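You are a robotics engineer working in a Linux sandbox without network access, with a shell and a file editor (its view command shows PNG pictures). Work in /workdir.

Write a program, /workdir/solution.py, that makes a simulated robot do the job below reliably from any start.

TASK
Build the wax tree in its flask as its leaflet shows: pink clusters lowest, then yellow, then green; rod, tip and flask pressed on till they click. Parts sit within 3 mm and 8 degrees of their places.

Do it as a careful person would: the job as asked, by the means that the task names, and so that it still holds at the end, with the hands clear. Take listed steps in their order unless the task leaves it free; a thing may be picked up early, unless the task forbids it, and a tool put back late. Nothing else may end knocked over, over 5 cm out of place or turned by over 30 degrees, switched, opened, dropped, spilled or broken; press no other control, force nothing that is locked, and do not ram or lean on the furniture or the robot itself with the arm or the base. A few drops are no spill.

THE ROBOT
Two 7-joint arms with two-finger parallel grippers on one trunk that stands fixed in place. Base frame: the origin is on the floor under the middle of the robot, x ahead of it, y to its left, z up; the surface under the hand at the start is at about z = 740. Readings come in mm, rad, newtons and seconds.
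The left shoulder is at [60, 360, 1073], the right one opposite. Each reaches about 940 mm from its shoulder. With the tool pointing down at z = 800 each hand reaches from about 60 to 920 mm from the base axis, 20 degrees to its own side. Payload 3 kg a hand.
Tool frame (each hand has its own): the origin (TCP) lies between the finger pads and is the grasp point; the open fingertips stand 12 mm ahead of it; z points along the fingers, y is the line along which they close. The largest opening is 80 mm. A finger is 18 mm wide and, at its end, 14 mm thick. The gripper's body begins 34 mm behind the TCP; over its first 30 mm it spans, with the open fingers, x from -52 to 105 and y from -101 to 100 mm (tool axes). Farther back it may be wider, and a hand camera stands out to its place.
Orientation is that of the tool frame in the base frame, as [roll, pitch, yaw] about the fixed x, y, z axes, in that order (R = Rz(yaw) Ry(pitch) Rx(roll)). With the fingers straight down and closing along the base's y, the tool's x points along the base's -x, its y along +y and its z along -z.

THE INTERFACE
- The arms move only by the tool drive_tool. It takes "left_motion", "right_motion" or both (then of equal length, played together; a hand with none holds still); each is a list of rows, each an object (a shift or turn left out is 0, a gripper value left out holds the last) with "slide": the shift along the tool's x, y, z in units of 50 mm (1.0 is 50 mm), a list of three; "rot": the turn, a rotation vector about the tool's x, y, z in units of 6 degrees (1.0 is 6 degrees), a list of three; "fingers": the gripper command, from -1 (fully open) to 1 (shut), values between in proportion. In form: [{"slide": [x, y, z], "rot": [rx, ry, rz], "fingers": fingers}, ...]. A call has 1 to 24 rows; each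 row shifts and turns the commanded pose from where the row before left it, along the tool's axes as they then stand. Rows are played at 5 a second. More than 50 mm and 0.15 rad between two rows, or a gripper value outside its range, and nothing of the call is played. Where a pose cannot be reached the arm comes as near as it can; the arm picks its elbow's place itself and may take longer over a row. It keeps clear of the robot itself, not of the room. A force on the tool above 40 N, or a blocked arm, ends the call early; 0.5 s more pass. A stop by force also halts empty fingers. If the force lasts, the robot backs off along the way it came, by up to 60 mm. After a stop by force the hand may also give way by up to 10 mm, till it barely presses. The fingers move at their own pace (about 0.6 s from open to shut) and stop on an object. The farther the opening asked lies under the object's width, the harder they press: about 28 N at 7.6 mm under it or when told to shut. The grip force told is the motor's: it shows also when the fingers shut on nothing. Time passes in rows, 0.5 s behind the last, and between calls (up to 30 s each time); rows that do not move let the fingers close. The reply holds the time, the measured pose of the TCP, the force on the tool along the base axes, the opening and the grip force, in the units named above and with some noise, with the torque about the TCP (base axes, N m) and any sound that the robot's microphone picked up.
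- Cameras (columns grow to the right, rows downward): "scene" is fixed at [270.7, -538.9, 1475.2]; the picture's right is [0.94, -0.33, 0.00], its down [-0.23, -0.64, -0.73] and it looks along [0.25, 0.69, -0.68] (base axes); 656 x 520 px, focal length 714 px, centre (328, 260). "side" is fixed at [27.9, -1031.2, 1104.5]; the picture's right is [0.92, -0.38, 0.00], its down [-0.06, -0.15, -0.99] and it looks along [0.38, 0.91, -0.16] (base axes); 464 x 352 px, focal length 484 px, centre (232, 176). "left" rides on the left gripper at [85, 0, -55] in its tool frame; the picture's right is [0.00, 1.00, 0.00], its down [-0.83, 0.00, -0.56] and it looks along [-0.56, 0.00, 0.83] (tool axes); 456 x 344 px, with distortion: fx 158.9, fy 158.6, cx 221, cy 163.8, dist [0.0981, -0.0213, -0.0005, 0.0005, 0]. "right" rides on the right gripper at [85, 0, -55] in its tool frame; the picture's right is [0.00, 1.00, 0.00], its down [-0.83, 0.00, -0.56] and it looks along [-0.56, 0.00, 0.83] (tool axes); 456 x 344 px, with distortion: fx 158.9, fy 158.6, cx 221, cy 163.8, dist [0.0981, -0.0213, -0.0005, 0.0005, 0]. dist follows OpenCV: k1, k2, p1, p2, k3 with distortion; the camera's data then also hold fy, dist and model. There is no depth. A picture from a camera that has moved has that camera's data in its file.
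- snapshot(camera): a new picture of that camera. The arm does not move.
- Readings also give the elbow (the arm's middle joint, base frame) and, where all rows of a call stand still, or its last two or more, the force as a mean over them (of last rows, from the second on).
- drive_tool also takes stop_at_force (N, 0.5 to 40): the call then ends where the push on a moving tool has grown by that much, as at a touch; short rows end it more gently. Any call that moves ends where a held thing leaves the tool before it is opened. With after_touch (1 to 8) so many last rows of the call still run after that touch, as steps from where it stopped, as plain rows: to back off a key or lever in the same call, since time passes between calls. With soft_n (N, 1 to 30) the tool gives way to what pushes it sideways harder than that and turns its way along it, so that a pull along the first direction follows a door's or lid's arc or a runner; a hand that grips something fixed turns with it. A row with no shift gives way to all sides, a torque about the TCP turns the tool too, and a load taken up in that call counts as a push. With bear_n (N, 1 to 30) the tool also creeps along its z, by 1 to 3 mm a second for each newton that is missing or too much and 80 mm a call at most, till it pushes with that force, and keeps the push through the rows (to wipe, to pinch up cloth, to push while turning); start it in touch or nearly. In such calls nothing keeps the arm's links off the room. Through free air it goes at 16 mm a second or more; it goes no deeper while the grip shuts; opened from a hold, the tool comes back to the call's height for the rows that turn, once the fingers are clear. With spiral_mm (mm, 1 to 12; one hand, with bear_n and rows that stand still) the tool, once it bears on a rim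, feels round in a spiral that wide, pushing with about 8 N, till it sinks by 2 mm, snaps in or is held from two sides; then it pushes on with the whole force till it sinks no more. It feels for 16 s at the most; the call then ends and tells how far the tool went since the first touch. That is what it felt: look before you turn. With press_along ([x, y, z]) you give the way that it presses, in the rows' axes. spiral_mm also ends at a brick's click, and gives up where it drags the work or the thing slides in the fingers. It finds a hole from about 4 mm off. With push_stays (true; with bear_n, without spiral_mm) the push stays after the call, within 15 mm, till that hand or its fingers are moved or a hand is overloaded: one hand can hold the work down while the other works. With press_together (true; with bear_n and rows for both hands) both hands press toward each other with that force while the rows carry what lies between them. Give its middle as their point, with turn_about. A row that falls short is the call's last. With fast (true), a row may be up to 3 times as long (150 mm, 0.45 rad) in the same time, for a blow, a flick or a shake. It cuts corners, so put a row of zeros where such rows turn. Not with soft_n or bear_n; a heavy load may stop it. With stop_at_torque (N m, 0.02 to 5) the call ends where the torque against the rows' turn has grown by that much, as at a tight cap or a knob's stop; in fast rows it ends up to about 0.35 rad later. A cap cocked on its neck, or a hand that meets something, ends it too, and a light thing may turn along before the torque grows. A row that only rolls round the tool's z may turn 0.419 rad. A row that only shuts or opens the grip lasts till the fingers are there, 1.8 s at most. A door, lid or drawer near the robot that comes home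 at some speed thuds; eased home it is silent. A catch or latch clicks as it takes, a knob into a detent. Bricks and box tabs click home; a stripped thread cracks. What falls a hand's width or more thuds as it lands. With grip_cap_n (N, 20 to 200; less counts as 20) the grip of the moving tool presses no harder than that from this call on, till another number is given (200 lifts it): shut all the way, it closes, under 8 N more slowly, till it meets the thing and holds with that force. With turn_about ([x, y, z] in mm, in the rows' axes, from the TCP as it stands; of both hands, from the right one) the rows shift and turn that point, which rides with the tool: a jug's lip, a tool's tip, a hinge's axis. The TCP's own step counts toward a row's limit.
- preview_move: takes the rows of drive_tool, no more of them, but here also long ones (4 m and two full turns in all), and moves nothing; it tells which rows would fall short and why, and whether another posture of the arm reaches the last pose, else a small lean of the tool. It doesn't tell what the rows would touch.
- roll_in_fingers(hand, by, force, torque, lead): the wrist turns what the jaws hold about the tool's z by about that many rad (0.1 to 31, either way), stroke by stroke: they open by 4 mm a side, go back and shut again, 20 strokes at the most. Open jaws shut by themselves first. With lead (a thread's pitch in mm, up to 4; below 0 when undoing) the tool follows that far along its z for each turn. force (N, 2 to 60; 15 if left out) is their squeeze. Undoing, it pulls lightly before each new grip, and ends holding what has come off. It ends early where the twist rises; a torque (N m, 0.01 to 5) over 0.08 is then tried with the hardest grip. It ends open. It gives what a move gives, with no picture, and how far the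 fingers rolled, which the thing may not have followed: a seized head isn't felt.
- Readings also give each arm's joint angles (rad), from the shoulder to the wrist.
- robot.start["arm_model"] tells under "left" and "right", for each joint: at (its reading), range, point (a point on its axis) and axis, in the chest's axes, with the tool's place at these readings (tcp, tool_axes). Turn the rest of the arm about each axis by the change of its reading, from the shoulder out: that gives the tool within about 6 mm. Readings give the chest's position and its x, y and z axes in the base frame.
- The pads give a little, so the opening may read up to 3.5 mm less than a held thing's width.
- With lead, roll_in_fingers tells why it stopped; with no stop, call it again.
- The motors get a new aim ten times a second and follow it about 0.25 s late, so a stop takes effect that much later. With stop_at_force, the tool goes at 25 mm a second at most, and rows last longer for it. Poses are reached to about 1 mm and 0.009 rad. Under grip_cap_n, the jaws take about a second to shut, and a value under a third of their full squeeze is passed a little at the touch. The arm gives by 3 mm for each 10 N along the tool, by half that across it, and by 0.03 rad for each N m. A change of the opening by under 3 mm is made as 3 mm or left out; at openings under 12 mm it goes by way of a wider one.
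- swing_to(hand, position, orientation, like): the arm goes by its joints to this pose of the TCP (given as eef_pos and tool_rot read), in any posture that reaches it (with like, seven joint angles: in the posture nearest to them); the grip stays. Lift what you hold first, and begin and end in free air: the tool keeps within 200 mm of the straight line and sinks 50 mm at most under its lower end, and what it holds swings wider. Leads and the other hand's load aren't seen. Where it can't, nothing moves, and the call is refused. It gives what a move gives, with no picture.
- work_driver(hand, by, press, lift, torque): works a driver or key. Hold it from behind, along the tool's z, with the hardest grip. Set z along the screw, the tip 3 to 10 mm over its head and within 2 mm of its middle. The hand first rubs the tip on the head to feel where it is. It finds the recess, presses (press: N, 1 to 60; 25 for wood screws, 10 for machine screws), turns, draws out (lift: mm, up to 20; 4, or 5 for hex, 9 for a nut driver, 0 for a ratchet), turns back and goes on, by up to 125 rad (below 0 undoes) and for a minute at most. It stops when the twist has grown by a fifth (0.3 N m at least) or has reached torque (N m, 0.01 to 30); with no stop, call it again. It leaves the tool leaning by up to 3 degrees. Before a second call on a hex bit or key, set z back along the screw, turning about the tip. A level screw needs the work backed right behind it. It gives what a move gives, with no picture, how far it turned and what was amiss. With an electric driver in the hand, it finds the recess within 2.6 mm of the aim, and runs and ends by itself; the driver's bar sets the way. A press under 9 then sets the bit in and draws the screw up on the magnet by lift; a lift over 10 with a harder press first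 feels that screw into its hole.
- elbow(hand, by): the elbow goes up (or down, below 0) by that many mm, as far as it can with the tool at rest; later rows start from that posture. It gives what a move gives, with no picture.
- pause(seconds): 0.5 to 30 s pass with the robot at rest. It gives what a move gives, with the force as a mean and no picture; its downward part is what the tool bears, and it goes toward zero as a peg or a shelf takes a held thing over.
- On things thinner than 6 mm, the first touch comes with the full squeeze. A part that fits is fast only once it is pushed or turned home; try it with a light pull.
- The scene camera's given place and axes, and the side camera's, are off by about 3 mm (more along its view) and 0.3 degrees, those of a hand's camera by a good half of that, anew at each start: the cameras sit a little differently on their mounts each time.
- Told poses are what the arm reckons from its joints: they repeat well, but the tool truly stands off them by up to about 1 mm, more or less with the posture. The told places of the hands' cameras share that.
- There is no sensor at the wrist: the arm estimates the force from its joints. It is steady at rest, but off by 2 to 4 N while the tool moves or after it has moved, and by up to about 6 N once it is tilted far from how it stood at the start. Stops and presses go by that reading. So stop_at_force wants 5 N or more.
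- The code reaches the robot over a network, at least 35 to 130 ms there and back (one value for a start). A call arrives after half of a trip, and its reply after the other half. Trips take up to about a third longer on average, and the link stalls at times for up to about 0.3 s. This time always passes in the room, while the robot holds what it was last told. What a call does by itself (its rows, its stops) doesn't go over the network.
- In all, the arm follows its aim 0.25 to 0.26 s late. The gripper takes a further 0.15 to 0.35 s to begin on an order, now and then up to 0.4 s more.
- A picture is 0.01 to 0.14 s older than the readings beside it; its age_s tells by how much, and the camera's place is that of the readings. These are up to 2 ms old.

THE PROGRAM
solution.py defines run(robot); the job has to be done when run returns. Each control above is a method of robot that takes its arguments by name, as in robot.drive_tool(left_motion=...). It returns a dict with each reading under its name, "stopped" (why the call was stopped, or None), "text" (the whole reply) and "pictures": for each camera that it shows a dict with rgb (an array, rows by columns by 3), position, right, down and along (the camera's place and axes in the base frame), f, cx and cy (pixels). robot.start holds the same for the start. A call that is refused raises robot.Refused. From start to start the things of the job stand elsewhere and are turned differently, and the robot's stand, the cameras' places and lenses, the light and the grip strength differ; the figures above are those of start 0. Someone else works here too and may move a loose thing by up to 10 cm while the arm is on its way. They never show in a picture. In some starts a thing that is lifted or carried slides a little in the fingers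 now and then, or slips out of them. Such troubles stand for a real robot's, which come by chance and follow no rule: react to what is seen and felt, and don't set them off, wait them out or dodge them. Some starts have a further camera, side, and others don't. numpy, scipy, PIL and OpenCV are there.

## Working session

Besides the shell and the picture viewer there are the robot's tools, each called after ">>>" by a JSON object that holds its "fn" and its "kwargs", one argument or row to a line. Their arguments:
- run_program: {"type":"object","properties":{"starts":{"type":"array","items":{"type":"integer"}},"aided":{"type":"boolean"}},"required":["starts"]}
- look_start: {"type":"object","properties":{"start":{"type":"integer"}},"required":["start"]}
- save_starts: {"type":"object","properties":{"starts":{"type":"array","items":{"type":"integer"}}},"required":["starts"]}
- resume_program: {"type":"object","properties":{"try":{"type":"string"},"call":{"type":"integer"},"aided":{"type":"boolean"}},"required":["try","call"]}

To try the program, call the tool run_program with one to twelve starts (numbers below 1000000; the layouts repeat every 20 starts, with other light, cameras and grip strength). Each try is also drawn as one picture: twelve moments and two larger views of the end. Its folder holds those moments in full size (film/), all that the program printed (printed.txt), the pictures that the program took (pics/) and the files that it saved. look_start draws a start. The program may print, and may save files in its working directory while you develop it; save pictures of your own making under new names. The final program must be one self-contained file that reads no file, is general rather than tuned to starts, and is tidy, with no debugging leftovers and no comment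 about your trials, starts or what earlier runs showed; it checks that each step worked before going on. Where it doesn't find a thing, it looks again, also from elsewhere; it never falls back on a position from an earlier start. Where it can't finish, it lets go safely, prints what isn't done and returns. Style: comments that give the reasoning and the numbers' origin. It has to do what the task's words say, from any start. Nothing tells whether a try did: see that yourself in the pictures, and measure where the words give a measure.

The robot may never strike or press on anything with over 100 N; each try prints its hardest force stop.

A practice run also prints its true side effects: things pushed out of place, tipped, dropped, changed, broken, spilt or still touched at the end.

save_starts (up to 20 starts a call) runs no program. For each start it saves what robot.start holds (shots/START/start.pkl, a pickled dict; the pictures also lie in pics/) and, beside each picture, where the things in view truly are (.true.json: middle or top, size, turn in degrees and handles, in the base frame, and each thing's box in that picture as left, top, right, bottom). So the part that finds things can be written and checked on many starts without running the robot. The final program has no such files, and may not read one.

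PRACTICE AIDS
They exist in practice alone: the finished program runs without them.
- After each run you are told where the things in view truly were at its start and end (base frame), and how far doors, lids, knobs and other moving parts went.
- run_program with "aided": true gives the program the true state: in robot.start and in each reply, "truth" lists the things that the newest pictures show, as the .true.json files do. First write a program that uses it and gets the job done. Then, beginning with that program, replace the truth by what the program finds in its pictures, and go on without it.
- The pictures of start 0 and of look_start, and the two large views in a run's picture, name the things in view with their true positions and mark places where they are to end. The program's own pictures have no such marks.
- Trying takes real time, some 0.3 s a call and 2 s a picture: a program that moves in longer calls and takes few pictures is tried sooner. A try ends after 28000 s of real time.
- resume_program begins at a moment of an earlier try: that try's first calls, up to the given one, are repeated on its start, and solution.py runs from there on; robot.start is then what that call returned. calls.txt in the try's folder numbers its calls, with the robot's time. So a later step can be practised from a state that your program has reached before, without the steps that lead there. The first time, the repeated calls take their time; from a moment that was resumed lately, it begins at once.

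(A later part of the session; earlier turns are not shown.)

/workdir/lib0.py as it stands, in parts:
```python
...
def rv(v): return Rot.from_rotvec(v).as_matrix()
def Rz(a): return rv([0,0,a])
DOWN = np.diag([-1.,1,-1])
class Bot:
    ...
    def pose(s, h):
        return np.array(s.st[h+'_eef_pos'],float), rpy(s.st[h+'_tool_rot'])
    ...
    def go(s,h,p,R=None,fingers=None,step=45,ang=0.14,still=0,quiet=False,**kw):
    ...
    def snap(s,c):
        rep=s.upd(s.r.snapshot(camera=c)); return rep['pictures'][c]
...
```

View /workdir/v/a.png

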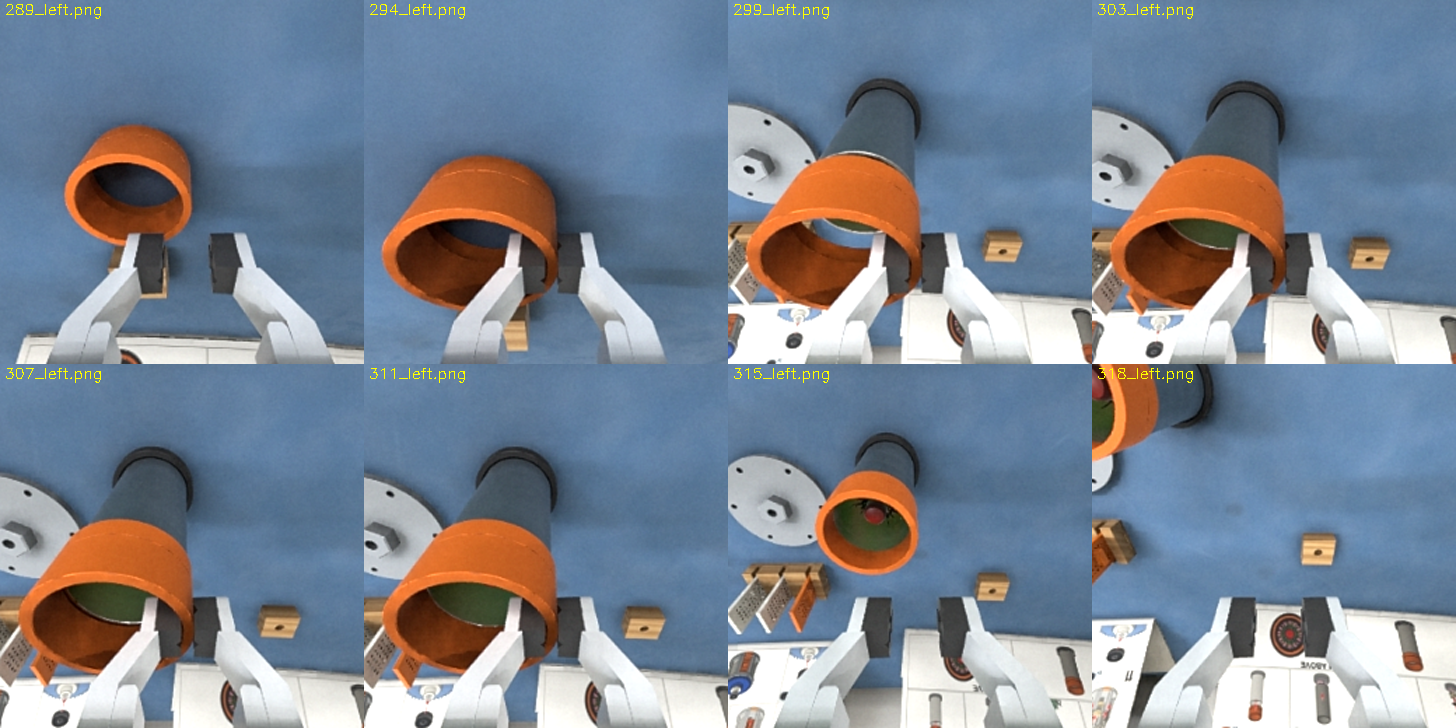

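```bash
cd /workdir
cat lib0.py > solution.py && cat >> solution.py <<'EOF'
def Ry(a): return rv([0,a,0])
def run(robot):
    b=Bot(robot); L='left'; out=[]; yaw=[0.]
    def shot(tag,h=L):
        c=b.snap(h); out.append((tag,h,c,b.st['truth'],b.pose(h),b.st[h+'_gripper_width']))
    def to(p,y,pitch=0,**k):
        y=np.radians(y); p=np.array(p,float); R=lambda y:Rz(y)@DOWN@Ry(np.radians(pitch))
        if abs(y-yaw[0])>2: b.go(L,(b.cmd[L][0]+p)/2,R((y+yaw[0])/2),quiet=True)
        b.go(L,p,R(y),quiet=True,still=2,**k); yaw[0]=y
        e=np.linalg.norm(b.pose(L)[0]-p)
        if e>2.5: print('off',p,e)
    b.go('right',[300,-480,1150],DOWN,quiet=True)
    b.go(L,[*b.cmd[L][0][:2],1050],quiet=True)
    for y in (400,150,-100): to([440,y,1045],0,20); shot('survey')
    for y in (-100,150,400): to([730,y,1045],-180+10*(y>300),20); shot('survey')
    T={(t['name'],tuple(t['centre'])):t for o in out for t in o[3]}.values()
    cl=[t for t in T if 'cluster' in t['name']]; rod=[t for t in T if 'rod' in t['name']][0]['centre']
    fl=np.array([t for t in T if 'casting' in t['name']][0]['centre'][:2])
    C=np.array([t['centre'][:2] for t in cl]); ok=C[:,0]<rod[0]+20
    c=C[ok][np.argmin(np.linalg.norm(C[ok]-C.mean(0),axis=1))]
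    to([*c,1045],-170)
    for y in (-170,-90,-10,60): to([*c,890],y); shot('cal')
    for nm in ('bead','disc','earr'):
        k=[t for t in cl if nm in t['name'] and np.linalg.norm(np.array(t['centre'][:2])-rod[:2])>130 and t['centre'][0]<rod[0]+10 and np.linalg.norm(np.array(t['centre'][:2])-fl)>170]
        if not k: continue
        c=k[0]['centre'][:2]; y=np.random.uniform(-90,30)
        to([*c,890],y); to([*c,778],y); shot('near'); to([*c,890],y)
    for nm in ('base','tip','sleeve','casting','rod'):
        c=[t for t in T if nm in t['name']][0]['centre'][:2]
        if np.hypot(c[0]-60,c[1]-360)>780: continue
        to([*c,900],0); shot(nm)
    pickle.dump(out,open('data.pkl','wb'))
EOF
```

```text
(no output)
```

>>> {"fn": "run_program", "kwargs": {
  "starts": [100,101,105,107,109,111,113,114,116,119],
  "aided": true
}}

```text
start 100: the program ran to its end; ended at 66 s after 47 calls; force stops 0; side effects: none; picture: runs/022_start100/film.png
truly, at the start (base frame, mm): sprue base middle [491.0, 105.0, 748.0], turned 65.0 degrees; bead cluster middle [367.0, 120.0, 746.0], turned 156.0 degrees; bead cluster middle [442.0, 384.0, 746.0], turned 33.0 degrees; disc cluster middle [552.0, 324.0, 746.0], turned -86.0 degrees; disc cluster middle [410.0, 202.0, 746.0], turned -12.0 degrees; earring cluster middle [400.0, 50.0, 746.0], turned 108.0 degrees; earring cluster middle [329.0, 207.0, 746.0], turned -122.0 degrees; earring cluster middle [657.0, 357.0, 746.0], turned 104.0 degrees; earring cluster middle [301.0, 50.0, 746.0], turned 142.0 degrees; flask sleeve middle [638.0, 202.0, 757.0], turned -121.0 degrees; sprue rod middle [555.0, 20.0, 805.0], turned -90.0 degrees; wax tip middle [594.0, 118.0, 747.0], turned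 -49.0 degrees; casting flask middle [534.0, -126.0, 770.0], turned 91.0 degrees; hatch panel middle [540.0, -263.0, 786.0], turned 180.0 degrees; barrel panel middle [540.0, -305.0, 786.0], turned 0.0 degrees; end plate middle [408.0, -280.0, 753.0], turned -90.0 degrees
truly, at the end (base frame, mm): sprue base middle [491.0, 105.0, 748.0], turned 65.0 degrees; bead cluster middle [367.0, 120.0, 746.0], turned 156.0 degrees; bead cluster middle [442.0, 384.0, 746.0], turned 33.0 degrees; disc cluster middle [552.0, 324.0, 746.0], turned -86.0 degrees; disc cluster middle [410.0, 202.0, 746.0], turned -12.0 degrees; earring cluster middle [400.0, 50.0, 746.0], turned 108.0 degrees; earring cluster middle [329.0, 207.0, 746.0], turned -122.0 degrees; earring cluster middle [657.0, 357.0, 746.0], turned 104.0 degrees; earring cluster middle [301.0, 50.0, 746.0], turned 142.0 degrees; flask sleeve middle [638.0, 202.0, 757.0], turned -121.0 degrees; sprue rod middle [555.0, 20.0, 805.0], turned -90.0 degrees; wax tip middle [594.0, 118.0, 747.0], turned -49.0 degrees; casting flask middle [534.0, -126.0, 770.0], turned 91.0 degrees; wax tree leaflet middle [804.0, 186.0, 873.0], turned -91.0 degrees; hatch panel middle [540.0, -263.0, 786.0], turned 180.0 degrees; barrel panel middle [540.0, -305.0, 786.0], turned 0.0 degrees
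STOPPED stopped in row 7 (left hand): the arm was blocked (forearm on something outside); the commanded pose is now the measured one 21.4 [0.6, 0.5, 0.1] [730.3, 380.5, 1045.0]
STOP stopped in row 7 (left hand): the arm was blocked (forearm on something outside); the commanded pose is now the measured one
off [ 730.  400. 1045.] 19.50230755577401

start 101: the program ran to its end; ended at 59 s after 44 calls; force stops 0; side effects: none; picture: runs/022_start101/film.png
truly, at the start (base frame, mm): sprue base middle [734.0, 231.0, 748.0], turned 81.0 degrees; bead cluster middle [745.0, 124.0, 746.0], turned -64.0 degrees; bead cluster middle [650.0, 152.0, 746.0], turned 2.0 degrees; disc cluster middle [592.0, 388.0, 746.0], turned 114.0 degrees; disc cluster middle [851.0, 326.0, 746.0], turned -56.0 degrees; earring cluster middle [566.0, 128.0, 746.0], turned 56.0 degrees; earring cluster middle [559.0, 239.0, 746.0], turned 94.0 degrees; earring cluster middle [622.0, 307.0, 746.0], turned 101.0 degrees; earring cluster middle [583.0, 7.0, 746.0], turned 119.0 degrees; flask sleeve middle [626.0, -125.0, 757.0], turned 75.0 degrees; sprue rod middle [755.0, 20.0, 805.0], turned -90.0 degrees; wax tip middle [630.0, 94.0, 747.0], turned 17.0 degrees; casting flask middle [795.0, -117.0, 770.0], turned -92.0 degrees; end plate middle [608.0, -280.0, 753.0], turned -90.0 degrees; hatch panel middle [740.0, -263.0, 786.0], turned 180.0 degrees; barrel panel middle [740.0, -305.0, 786.0], turned 0.0 degrees
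truly, at the end (base frame, mm): sprue base middle [734.0, 231.0, 748.0], turned 81.0 degrees; bead cluster middle [745.0, 124.0, 746.0], turned -64.0 degrees; bead cluster middle [644.0, 249.0, 746.0], turned 7.0 degrees; disc cluster middle [592.0, 388.0, 746.0], turned 114.0 degrees; disc cluster middle [851.0, 326.0, 746.0], turned -56.0 degrees; earring cluster middle [566.0, 128.0, 746.0], turned 56.0 degrees; earring cluster middle [559.0, 239.0, 746.0], turned 94.0 degrees; earring cluster middle [622.0, 307.0, 746.0], turned 101.0 degrees; earring cluster middle [583.0, 7.0, 746.0], turned 119.0 degrees; flask sleeve middle [626.0, -125.0, 757.0], turned 75.0 degrees; sprue rod middle [755.0, 20.0, 805.0], turned -90.0 degrees; wax tip middle [630.0, 94.0, 747.0], turned 17.0 degrees; casting flask middle [795.0, -117.0, 770.0], turned -92.0 degrees; wax tree leaflet middle [1012.0, 148.0, 873.0], turned -90.0 degrees; hatch panel middle [740.0, -263.0, 786.0], turned 180.0 degrees; barrel panel middle [740.0, -305.0, 786.0], turned 0.0 degrees

start 105: the program ran to its end; ended at 60 s after 43 calls; force stops 0; side effects: none; picture: runs/022_start105/film.png
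truly, at the start (base frame, mm): sprue base middle [491.0, 181.0, 748.0], turned 155.0 degrees; bead cluster middle [451.0, 297.0, 746.0], turned -86.0 degrees; bead cluster middle [502.0, 516.0, 746.0], turned -168.0 degrees; disc cluster middle [642.0, 328.0, 746.0], turned -126.0 degrees; disc cluster middle [578.0, 24.0, 746.0], turned 143.0 degrees; earring cluster middle [593.0, 258.0, 746.0], turned 18.0 degrees; earring cluster middle [666.0, 175.0, 746.0], turned 47.0 degrees; earring cluster middle [394.0, 157.0, 746.0], turned -30.0 degrees; earring cluster middle [556.0, 325.0, 746.0], turned -177.0 degrees; flask sleeve middle [344.0, 307.0, 757.0], turned 153.0 degrees; sprue rod middle [605.0, 120.0, 805.0], turned -90.0 degrees; wax tip middle [573.0, 176.0, 747.0], turned -119.0 degrees; casting flask middle [415.0, -13.0, 770.0], turned 76.0 degrees; hatch panel middle [590.0, -163.0, 786.0], turned 180.0 degrees; end plate middle [458.0, -180.0, 753.0], turned -90.0 degrees; barrel panel middle [590.0, -205.0, 786.0], turned 0.0 degrees
truly, at the end (base frame, mm): sprue base middle [491.0, 181.0, 748.0], turned 155.0 degrees; bead cluster middle [451.0, 297.0, 746.0], turned -86.0 degrees; bead cluster middle [502.0, 516.0, 746.0], turned -168.0 degrees; disc cluster middle [642.0, 328.0, 746.0], turned -126.0 degrees; disc cluster middle [578.0, 24.0, 746.0], turned 143.0 degrees; earring cluster middle [593.0, 258.0, 746.0], turned 18.0 degrees; earring cluster middle [666.0, 175.0, 746.0], turned 47.0 degrees; earring cluster middle [394.0, 157.0, 746.0], turned -30.0 degrees; earring cluster middle [556.0, 325.0, 746.0], turned -177.0 degrees; flask sleeve middle [344.0, 307.0, 757.0], turned 153.0 degrees; sprue rod middle [605.0, 120.0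, 805.0], turned -90.0 degrees; wax tip middle [573.0, 176.0, 747.0], turned -119.0 degrees; casting flask middle [415.0, -13.0, 770.0], turned 76.0 degrees; wax tree leaflet middle [853.0, 159.0, 873.0], turned -91.0 degrees; hatch panel middle [590.0, -163.0, 786.0], turned 180.0 degrees; barrel panel middle [590.0, -205.0, 786.0], turned 0.0 degrees

start 107: the program ran to its end; ended at 59 s after 46 calls; force stops 0; side effects: none; picture: runs/022_start107/film.png
truly, at the start (base frame, mm): sprue base middle [435.0, 115.0, 748.0], turned -3.0 degrees; bead cluster middle [583.0, -111.0, 746.0], turned 25.0 degrees; bead cluster middle [445.0, 214.0, 746.0], turned -102.0 degrees; disc cluster middle [699.0, 73.0, 746.0], turned -14.0 degrees; disc cluster middle [445.0, -133.0, 746.0], turned 164.0 degrees; earring cluster middle [487.0, 313.0, 746.0], turned -110.0 degrees; earring cluster middle [604.0, 186.0, 746.0], turned -62.0 degrees; earring cluster middle [696.0, 194.0, 746.0], turned -171.0 degrees; earring cluster middle [506.0, 199.0, 746.0], turned -96.0 degrees; flask sleeve middle [403.0, 4.0, 757.0], turned 17.0 degrees; sprue rod middle [655.0, 20.0, 805.0], turned -90.0 degrees; wax tip middle [631.0, 68.0, 747.0], turned -11.0 degrees; casting flask middle [536.0, 68.0, 770.0], turned 81.0 degrees; end plate middle [508.0, -280.0, 753.0], turned -90.0 degrees; wax tree leaflet middle [887.0, 185.0, 873.0], turned -97.0 degrees; hatch panel middle [640.0, -263.0, 786.0], turned 180.0 degrees
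truly, at the end (base frame, mm): sprue base middle [435.0, 115.0, 748.0], turned -3.0 degrees; bead cluster middle [663.0, -78.0, 746.0], turned 32.0 degrees; bead cluster middle [445.0, 214.0, 746.0], turned -102.0 degrees; disc cluster middle [699.0, 73.0, 746.0], turned -14.0 degrees; disc cluster middle [445.0, -133.0, 746.0], turned 164.0 degrees; earring cluster middle [487.0, 313.0, 746.0], turned -110.0 degrees; earring cluster middle [604.0, 186.0, 746.0], turned -62.0 degrees; earring cluster middle [696.0, 194.0, 746.0], turned -171.0 degrees; earring cluster middle [506.0, 199.0, 746.0], turned -96.0 degrees; flask sleeve middle [403.0, 4.0, 757.0], turned 17.0 degrees; sprue rod middle [655.0, 20.0, 805.0], turned -90.0 degrees; wax tip middle [631.0, 68.0, 747.0], turned -11.0 degrees; casting flask middle [536.0, 68.0, 770.0], turned 81.0 degrees; wax tree leaflet middle [887.0, 185.0, 873.0], turned -97.0 degrees; hatch panel middle [640.0, -263.0, 786.0], turned 180.0 degrees; barrel panel middle [640.0, -305.0, 786.0], turned 0.0 degrees

start 109: the program ran to its end; ended at 62 s after 42 calls; force stops 0; side effects: none; picture: runs/022_start109/film.png
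truly, at the start (base frame, mm): sprue base middle [481.0, 394.0, 748.0], turned -138.0 degrees; bead cluster middle [637.0, 84.0, 746.0], turned -88.0 degrees; bead cluster middle [640.0, 232.0, 746.0], turned -92.0 degrees; disc cluster middle [324.0, 89.0, 746.0], turned -75.0 degrees; disc cluster middle [317.0, -31.0, 746.0], turned -43.0 degrees; earring cluster middle [618.0, 304.0, 746.0], turned -165.0 degrees; earring cluster middle [433.0, 225.0, 746.0], turned 42.0 degrees; earring cluster middle [455.0, -24.0, 746.0], turned -27.0 degrees; earring cluster middle [394.0, 100.0, 746.0], turned -47.0 degrees; flask sleeve middle [548.0, 153.0, 757.0], turned -24.0 degrees; sprue rod middle [555.0, 20.0, 805.0], turned -90.0 degrees; wax tip middle [656.0, 13.0, 747.0], turned -133.0 degrees; casting flask middle [623.0, -91.0, 770.0], turned 52.0 degrees; wax tree leaflet middle [800.0, 147.0, 873.0], turned -89.0 degrees; hatch panel middle [540.0, -263.0, 786.0], turned 180.0 degrees; barrel panel middle [540.0, -305.0, 786.0], turned 0.0 degrees
truly, at the end (base frame, mm): sprue base middle [481.0, 394.0, 748.0], turned -138.0 degrees; bead cluster middle [637.0, 84.0, 746.0], turned -88.0 degrees; bead cluster middle [640.0, 232.0, 746.0], turned -92.0 degrees; disc cluster middle [324.0, 89.0, 746.0], turned -75.0 degrees; disc cluster middle [317.0, -31.0, 746.0], turned -43.0 degrees; earring cluster middle [618.0, 304.0, 746.0], turned -165.0 degrees; earring cluster middle [433.0, 225.0, 746.0], turned 42.0 degrees; earring cluster middle [455.0, -24.0, 746.0], turned -27.0 degrees; earring cluster middle [394.0, 100.0, 746.0], turned -47.0 degrees; flask sleeve middle [548.0, 153.0, 757.0], turned -24.0 degrees; sprue rod middle [555.0, 20.0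, 805.0], turned -90.0 degrees; wax tip middle [656.0, 13.0, 747.0], turned -133.0 degrees; casting flask middle [623.0, -91.0, 770.0], turned 52.0 degrees; wax tree leaflet middle [800.0, 147.0, 873.0], turned -89.0 degrees; hatch panel middle [540.0, -263.0, 786.0], turned 180.0 degrees; barrel panel middle [540.0, -305.0, 786.0], turned 0.0 degrees
STOPPED stopped in row 7 (left hand): the arm was blocked (forearm on something outside); the commanded pose is now the measured one 23.2 [2.3, 1.9, -1.9] [730.2, 380.3, 1045.4]
STOP stopped in row 7 (left hand): the arm was blocked (forearm on something outside); the commanded pose is now the measured one
off [ 730.  400. 1045.] 19.705075488310104

start 111: the program ran to its end; ended at 66 s after 46 calls; force stops 0; side effects: none; picture: runs/022_start111/film.png
truly, at the start (base frame, mm): sprue base middle [531.0, 119.0, 748.0], turned -96.0 degrees; bead cluster middle [384.0, 354.0, 746.0], turned 180.0 degrees; bead cluster middle [329.0, 227.0, 746.0], turned -106.0 degrees; disc cluster middle [448.0, 121.0, 746.0], turned 143.0 degrees; disc cluster middle [653.0, 9.0, 746.0], turned -169.0 degrees; earring cluster middle [480.0, -1.0, 746.0], turned 68.0 degrees; earring cluster middle [342.0, 149.0, 746.0], turned -75.0 degrees; earring cluster middle [306.0, 317.0, 746.0], turned 144.0 degrees; earring cluster middle [418.0, 247.0, 746.0], turned 52.0 degrees; flask sleeve middle [636.0, -136.0, 757.0], turned -105.0 degrees; sprue rod middle [555.0, 20.0, 805.0], turned -90.0 degrees; wax tip middle [554.0, 205.0, 747.0], turned -162.0 degrees; casting flask middle [638.0, 179.0, 770.0], turned 65.0 degrees; hatch panel middle [540.0, -263.0, 786.0], turned 180.0 degrees; barrel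 panel middle [540.0, -305.0, 786.0], turned 0.0 degrees; wax tree leaflet middle [812.0, 97.0, 873.0], turned -90.0 degrees
truly, at the end (base frame, mm): sprue base middle [531.0, 119.0, 748.0], turned -96.0 degrees; bead cluster middle [384.0, 354.0, 746.0], turned 180.0 degrees; bead cluster middle [329.0, 227.0, 746.0], turned -106.0 degrees; disc cluster middle [448.0, 121.0, 746.0], turned 143.0 degrees; disc cluster middle [653.0, 9.0, 746.0], turned -169.0 degrees; earring cluster middle [480.0, -1.0, 746.0], turned 68.0 degrees; earring cluster middle [342.0, 149.0, 746.0], turned -75.0 degrees; earring cluster middle [306.0, 317.0, 746.0], turned 144.0 degrees; earring cluster middle [418.0, 247.0, 746.0], turned 52.0 degrees; flask sleeve middle [636.0, -136.0, 757.0], turned -105.0 degrees; sprue rod middle [555.0, 20.0, 805.0], turned -90.0 degrees; wax tip middle [554.0, 205.0, 747.0], turned -162.0 degrees; casting flask middle [638.0, 179.0, 770.0], turned 65.0 degrees; wax tree leaflet middle [812.0, 97.0, 873.0], turned -90.0 degrees; hatch panel middle [540.0, -263.0, 786.0], turned 180.0 degrees; barrel panel middle [540.0, -305.0, 786.0], turned 0.0 degrees

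start 113: the program ran to its end; ended at 61 s after 46 calls; force stops 0; side effects: none; picture: runs/022_start113/film.png
truly, at the start (base frame, mm): sprue base middle [742.0, 116.0, 748.0], turned 166.0 degrees; bead cluster middle [859.0, 30.0, 746.0], turned 4.0 degrees; bead cluster middle [645.0, 445.0, 746.0], turned -44.0 degrees; disc cluster middle [611.0, 179.0, 746.0], turned 131.0 degrees; disc cluster middle [836.0, 108.0, 746.0], turned -65.0 degrees; earring cluster middle [762.0, 296.0, 746.0], turned -159.0 degrees; earring cluster middle [586.0, 325.0, 746.0], turned 63.0 degrees; earring cluster middle [680.0, 288.0, 746.0], turned 5.0 degrees; earring cluster middle [850.0, 177.0, 746.0], turned -52.0 degrees; flask sleeve middle [637.0, 44.0, 757.0], turned 88.0 degrees; sprue rod middle [755.0, 20.0, 805.0], turned -90.0 degrees; wax tip middle [617.0, 119.0, 747.0], turned -172.0 degrees; casting flask middle [591.0, -81.0, 770.0], turned -51.0 degrees; hatch panel middle [740.0, -263.0, 786.0], turned 180.0 degrees; barrel panel middle [740.0, -305.0, 786.0], turned 0.0 degrees; end plate middle [608.0, -280.0, 753.0], turned -90.0 degrees
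truly, at the end (base frame, mm): sprue base middle [742.0, 116.0, 748.0], turned 166.0 degrees; bead cluster middle [859.0, 30.0, 746.0], turned 4.0 degrees; bead cluster middle [730.0, 397.0, 746.0], turned -55.0 degrees; disc cluster middle [611.0, 179.0, 746.0], turned 131.0 degrees; disc cluster middle [836.0, 108.0, 746.0], turned -65.0 degrees; earring cluster middle [762.0, 296.0, 746.0], turned -159.0 degrees; earring cluster middle [586.0, 325.0, 746.0], turned 63.0 degrees; earring cluster middle [680.0, 288.0, 746.0], turned 5.0 degrees; earring cluster middle [850.0, 177.0, 746.0], turned -52.0 degrees; flask sleeve middle [637.0, 44.0, 757.0], turned 88.0 degrees; sprue rod middle [755.0, 20.0, 805.0], turned -90.0 degrees; wax tip middle [617.0, 119.0, 747.0], turned -172.0 degrees; casting flask middle [591.0, -81.0, 770.0], turned -51.0 degrees; wax tree leaflet middle [1012.0, 147.0, 873.0], turned -88.0 degrees; hatch panel middle [740.0, -263.0, 786.0], turned 180.0 degrees; barrel panel middle [740.0, -305.0, 786.0], turned 0.0 degrees
STOPPED stopped in row 8 (left hand): the arm was blocked (forearm on something outside); the commanded pose is now the measured one 21.4 [3.8, -2.2, -2.9] [730.7, 393.0, 1045.8]
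STOP stopped in row 8 (left hand): the arm was blocked (forearm on something outside); the commanded pose is now the measured one
off [ 730.  400. 1045.] 7.080254232723568

start 114: the program ran to its end; ended at 65 s after 46 calls; force stops 0; side effects: none; picture: runs/022_start114/film.png
truly, at the start (base frame, mm): sprue base middle [538.0, 123.0, 748.0], turned -154.0 degrees; bead cluster middle [605.0, -144.0, 746.0], turned 19.0 degrees; bead cluster middle [650.0, 357.0, 746.0], turned 83.0 degrees; disc cluster middle [486.0, 285.0, 746.0], turned 177.0 degrees; disc cluster middle [563.0, 326.0, 746.0], turned 109.0 degrees; earring cluster middle [436.0, 173.0, 746.0], turned 12.0 degrees; earring cluster middle [710.0, 260.0, 746.0], turned 63.0 degrees; earring cluster middle [641.0, 239.0, 746.0], turned -7.0 degrees; earring cluster middle [432.0, -32.0, 746.0], turned 78.0 degrees; flask sleeve middle [427.0, 54.0, 757.0], turned 33.0 degrees; sprue rod middle [655.0, 20.0, 805.0], turned -90.0 degrees; wax tip middle [536.0, 255.0, 747.0], turned 150.0 degrees; casting flask middle [739.0, 110.0, 770.0], turned -99.0 degrees; hatch panel middle [640.0, -263.0, 786.0], turned 180.0 degrees; barrel panel middle [640.0, -305.0, 786.0], turned 0.0 degrees; end plate middle [508.0, -280.0, 753.0], turned -90.0 degrees
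truly, at the end (base frame, mm): sprue base middle [538.0, 123.0, 748.0], turned -154.0 degrees; bead cluster middle [605.0, -144.0, 746.0], turned 19.0 degrees; bead cluster middle [650.0, 357.0, 746.0], turned 83.0 degrees; disc cluster middle [486.0, 285.0, 746.0], turned 177.0 degrees; disc cluster middle [563.0, 326.0, 746.0], turned 109.0 degrees; earring cluster middle [436.0, 173.0, 746.0], turned 12.0 degrees; earring cluster middle [710.0, 260.0, 746.0], turned 63.0 degrees; earring cluster middle [641.0, 239.0, 746.0], turned -7.0 degrees; earring cluster middle [432.0, -32.0, 746.0], turned 78.0 degrees; flask sleeve middle [427.0, 54.0, 757.0], turned 33.0 degrees; sprue rod middle [655.0, 20.0, 805.0], turned -90.0 degrees; wax tip middle [536.0, 255.0, 747.0], turned 150.0 degrees; casting flask middle [739.0, 110.0, 770.0], turned -99.0 degrees; wax tree leaflet middle [898.0, 174.0, 873.0], turned -91.0 degrees; hatch panel middle [640.0, -263.0, 786.0], turned 180.0 degrees; barrel panel middle [640.0, -305.0, 786.0], turned 0.0 degrees
STOPPED stopped in row 6 (left hand): the arm was blocked; the commanded pose is now the measured one 21.2 [-2.0, 1.7, -1.5] [730.9, 325.4, 1044.1]
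STOP stopped in row 6 (left hand): the arm was blocked; the commanded pose is now the measured one
off [ 730.  400. 1045.] 74.6108571187867

start 116: the program ran to its end; ended at 55 s after 40 calls; force stops 0; side effects: none; picture: runs/022_start116/film.png
truly, at the start (base frame, mm): sprue base middle [390.0, 143.0, 748.0], turned -13.0 degrees; bead cluster middle [754.0, 185.0, 746.0], turned 39.0 degrees; bead cluster middle [693.0, 352.0, 746.0], turned -30.0 degrees; disc cluster middle [526.0, 318.0, 746.0], turned 42.0 degrees; disc cluster middle [577.0, 111.0, 746.0], turned 162.0 degrees; earring cluster middle [490.0, 164.0, 746.0], turned -90.0 degrees; earring cluster middle [581.0, 222.0, 746.0], turned -73.0 degrees; earring cluster middle [500.0, 15.0, 746.0], turned -160.0 degrees; earring cluster middle [591.0, 39.0, 746.0], turned -9.0 degrees; flask sleeve middle [590.0, -47.0, 757.0], turned 167.0 degrees; sprue rod middle [655.0, 20.0, 805.0], turned -90.0 degrees; wax tip middle [655.0, -69.0, 747.0], turned 95.0 degrees; casting flask middle [740.0, -135.0, 770.0], turned 65.0 degrees; hatch panel middle [640.0, -263.0, 786.0], turned 180.0 degrees; end plate middle [508.0, -280.0, 753.0], turned -90.0 degrees; barrel panel middle [640.0, -305.0, 786.0], turned 0.0 degrees
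truly, at the end (base frame, mm): sprue base middle [390.0, 143.0, 748.0], turned -13.0 degrees; bead cluster middle [754.0, 185.0, 746.0], turned 39.0 degrees; bead cluster middle [693.0, 352.0, 746.0], turned -30.0 degrees; disc cluster middle [526.0, 318.0, 746.0], turned 42.0 degrees; disc cluster middle [577.0, 111.0, 746.0], turned 162.0 degrees; earring cluster middle [490.0, 164.0, 746.0], turned -90.0 degrees; earring cluster middle [581.0, 222.0, 746.0], turned -73.0 degrees; earring cluster middle [500.0, 15.0, 746.0], turned -160.0 degrees; earring cluster middle [591.0, 39.0, 746.0], turned -9.0 degrees; flask sleeve middle [590.0, -47.0, 757.0], turned 167.0 degrees; sprue rod middle [655.0, 20.0, 805.0], turned -90.0 degrees; wax tip middle [655.0, -69.0, 747.0], turned 95.0 degrees; casting flask middle [740.0, -135.0, 770.0], turned 65.0 degrees; wax tree leaflet middle [917.0, 155.0, 873.0], turned -91.0 degrees; hatch panel middle [640.0, -263.0, 786.0], turned 180.0 degrees; barrel panel middle [640.0, -305.0, 786.0], turned 0.0 degrees

start 119: the program ran to its end; ended at 61 s after 44 calls; force stops 0; side effects: none; picture: runs/022_start119/film.png
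truly, at the start (base frame, mm): sprue base middle [643.0, 397.0, 748.0], turned 40.0 degrees; bead cluster middle [655.0, -15.0, 746.0], turned -7.0 degrees; bead cluster middle [764.0, 363.0, 746.0], turned 84.0 degrees; disc cluster middle [529.0, 375.0, 746.0], turned 83.0 degrees; disc cluster middle [774.0, 120.0, 746.0], turned -144.0 degrees; earring cluster middle [572.0, 197.0, 746.0], turned 36.0 degrees; earring cluster middle [552.0, 106.0, 746.0], turned -119.0 degrees; earring cluster middle [497.0, 208.0, 746.0], turned -173.0 degrees; earring cluster middle [651.0, 206.0, 746.0], turned -160.0 degrees; flask sleeve middle [616.0, -112.0, 757.0], turned 78.0 degrees; sprue rod middle [755.0, 20.0, 805.0], turned -90.0 degrees; wax tip middle [640.0, 95.0, 747.0], turned 78.0 degrees; casting flask middle [782.0, -113.0, 770.0], turned -19.0 degrees; end plate middle [608.0, -280.0, 753.0], turned -90.0 degrees; hatch panel middle [740.0, -263.0, 786.0], turned 180.0 degrees; barrel panel middle [740.0, -305.0, 786.0], turned 0.0 degrees
truly, at the end (base frame, mm): sprue base middle [643.0, 397.0, 748.0], turned 40.0 degrees; bead cluster middle [655.0, -15.0, 746.0], turned -7.0 degrees; bead cluster middle [764.0, 363.0, 746.0], turned 84.0 degrees; disc cluster middle [529.0, 375.0, 746.0], turned 83.0 degrees; disc cluster middle [774.0, 120.0, 746.0], turned -144.0 degrees; earring cluster middle [572.0, 197.0, 746.0], turned 36.0 degrees; earring cluster middle [552.0, 106.0, 746.0], turned -119.0 degrees; earring cluster middle [497.0, 208.0, 746.0], turned -173.0 degrees; earring cluster middle [651.0, 206.0, 746.0], turned -160.0 degrees; flask sleeve middle [616.0, -112.0, 757.0], turned 78.0 degrees; sprue rod middle [755.0, 20.0, 805.0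], turned -90.0 degrees; wax tip middle [640.0, 95.0, 747.0], turned 78.0 degrees; casting flask middle [782.0, -113.0, 770.0], turned -19.0 degrees; wax tree leaflet middle [998.0, 123.0, 873.0], turned -94.0 degrees; hatch panel middle [740.0, -263.0, 786.0], turned 180.0 degrees; barrel panel middle [740.0, -305.0, 786.0], turned 0.0 degrees
```

```bash
cd /workdir && ls && cat lib0.py && cat tools.py
```

```text
exp_head.py
fitleaf.py
layouts.pkl
lib0.py
mont.py
pics
runs
shots
solution.py
sr.py
start0
tools.py
truth_all.txt
v
import numpy as np, cv2, time, pickle, json
from scipy.spatial.transform import Rotation as Rot
def rpy(a): return Rot.from_euler('xyz', a).as_matrix()
def rv(v): return Rot.from_rotvec(v).as_matrix()
def Rz(a): return rv([0,0,a])
DOWN = np.diag([-1.,1,-1])
class Bot:
    def __init__(s, robot):
        s.r = robot; s.last = robot.start; s.st = dict(robot.start)
        s.cmd={h:s.pose(h) for h in ('left','right')}
    def upd(s, rep):
        s.last = rep
        if rep.get('stopped'): print('STOPPED',rep['stopped'],rep['time'],rep.get('left_ft_force'),rep.get('left_eef_pos'))
        s.st.update({k:v for k,v in rep.items()})
        return rep
    def pose(s, h):
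        return np.array(s.st[h+'_eef_pos'],float), rpy(s.st[h+'_tool_rot'])
    def rows(s, p0,R0,p1,R1,step=45,ang=0.14,n=None):
        w = Rot.from_matrix(R0.T@R1).as_rotvec()
        n = n or max(1,int(np.ceil(max(np.linalg.norm(p1-p0)/step, np.linalg.norm(w)/ang))))
        out=[];R=R0
        for i in range(n):
            out.append({'slide':list(map(float,R.T@(p1-p0)/n/50)),'rot':list(map(float,w/n/np.radians(6)))})
            R=R@rv(w/n)
        return out
    def go(s,h,p,R=None,fingers=None,step=45,ang=0.14,still=0,quiet=False,**kw):
        p=np.array(p,float)
        p0,R0=s.cmd[h]; R = R0 if R is None else R
        rows=s.rows(p0,R0,p,R,step,ang)+[{} for _ in range(still)]
        if fingers is not None: rows[0]['fingers']=fingers
        s.cmd[h]=(p,R)
        for i in range(0,len(rows),24):
            rep=s.upd(s.r.drive_tool(**{h+'_motion':rows[i:i+24]},**kw))
            if rep['stopped']: print('STOP',rep['stopped']); s.cmd[h]=s.pose(h); break
        q,Q=s.pose(h)
        if not quiet: print(h,'go',np.round(p,1),'err',np.round(q-p,1),np.round(np.degrees(Rot.from_matrix(Q@R.T).as_rotvec()),2),'F',rep[h+'_ft_force'],'w',rep[h+'_gripper_width'],'t',rep['time'],[l for l in rep['text'].split('\n') if 'heard' in l])
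        return rep
    def snap(s,c):
        rep=s.upd(s.r.snapshot(camera=c)); return rep['pictures'][c]
    def truth(s,*names,cam='scene'):
        rep=s.upd(s.r.snapshot(camera=cam))
        for t in rep['truth']:
            if any(n in t['name'] for n in names): print('   T',t['name'],t['centre'],t['yaw'],t['tilt'],t['foot_top_z'])
        return rep['truth']
    def tell(s): print([l for l in s.last['text'].split('\n') if not any(k in l for k in('chest','elbow','joint','right_'))])
import numpy as np, cv2, pickle, json
def project(cam,P):
    P=np.asarray(P,float); d=P-np.asarray(cam['position'])
    z=d@np.asarray(cam['along']); x=d@np.asarray(cam['right'])/z; y=d@np.asarray(cam['down'])/z
    if 'dist' in cam:
        k1,k2,p1,p2,k3=cam['dist']; r=x*x+y*y; g=1+k1*r+k2*r*r+k3*r**3
        x,y=x*g+2*p1*x*y+p2*(r+2*x*x), y*g+p1*(r+2*y*y)+2*p2*x*y
        bad=(r>3.2)|(z<=0); x=np.where(bad,1e3,x)
    return np.stack([cam['f']*x+cam['cx'],cam.get('fy',cam['f'])*y+cam['cy']],-1)
def rect(cam,c,ex,ey,w,h,s):
    u,v=np.meshgrid((np.arange(int(w*s))+.5)/s-w/2,(np.arange(int(h*s))+.5)/s-h/2)
    P=np.asarray(c)+u[...,None]*np.asarray(ex)+v[...,None]*np.asarray(ey)
    q=project(cam,P).astype(np.float32)
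    return cv2.remap(np.ascontiguousarray(cam['rgb'][...,::-1]),q[...,0],q[...,1],cv2.INTER_CUBIC)
def load(png):
    c=json.load(open(png[:-4]+'.json')); c['rgb']=cv2.imread(png)[...,::-1].copy()
    for k in ('position','right','down','along'): c[k]=np.array(c[k])
    return c
def ray(cam,uv):
    uv=np.asarray(uv,float); K=np.array([[cam['f'],0,cam['cx']],[0,cam.get('fy',cam['f']),cam['cy']],[0,0,1]])
    n=cv2.undistortPointsIter(uv.reshape(-1,1,2),K,np.asarray(cam.get('dist',[0]*5),float),None,None,(3,50,1e-9)).reshape(-1,2)
    d=n[:,:1]*cam['right']+n[:,1:]*cam['down']+cam['along']
    return d.reshape(uv.shape[:-1]+(3,))
def onz(cam,uv,z):
    d=ray(cam,uv); return cam['position']+d*((z-cam['position'][2])/d[...,2:])
```

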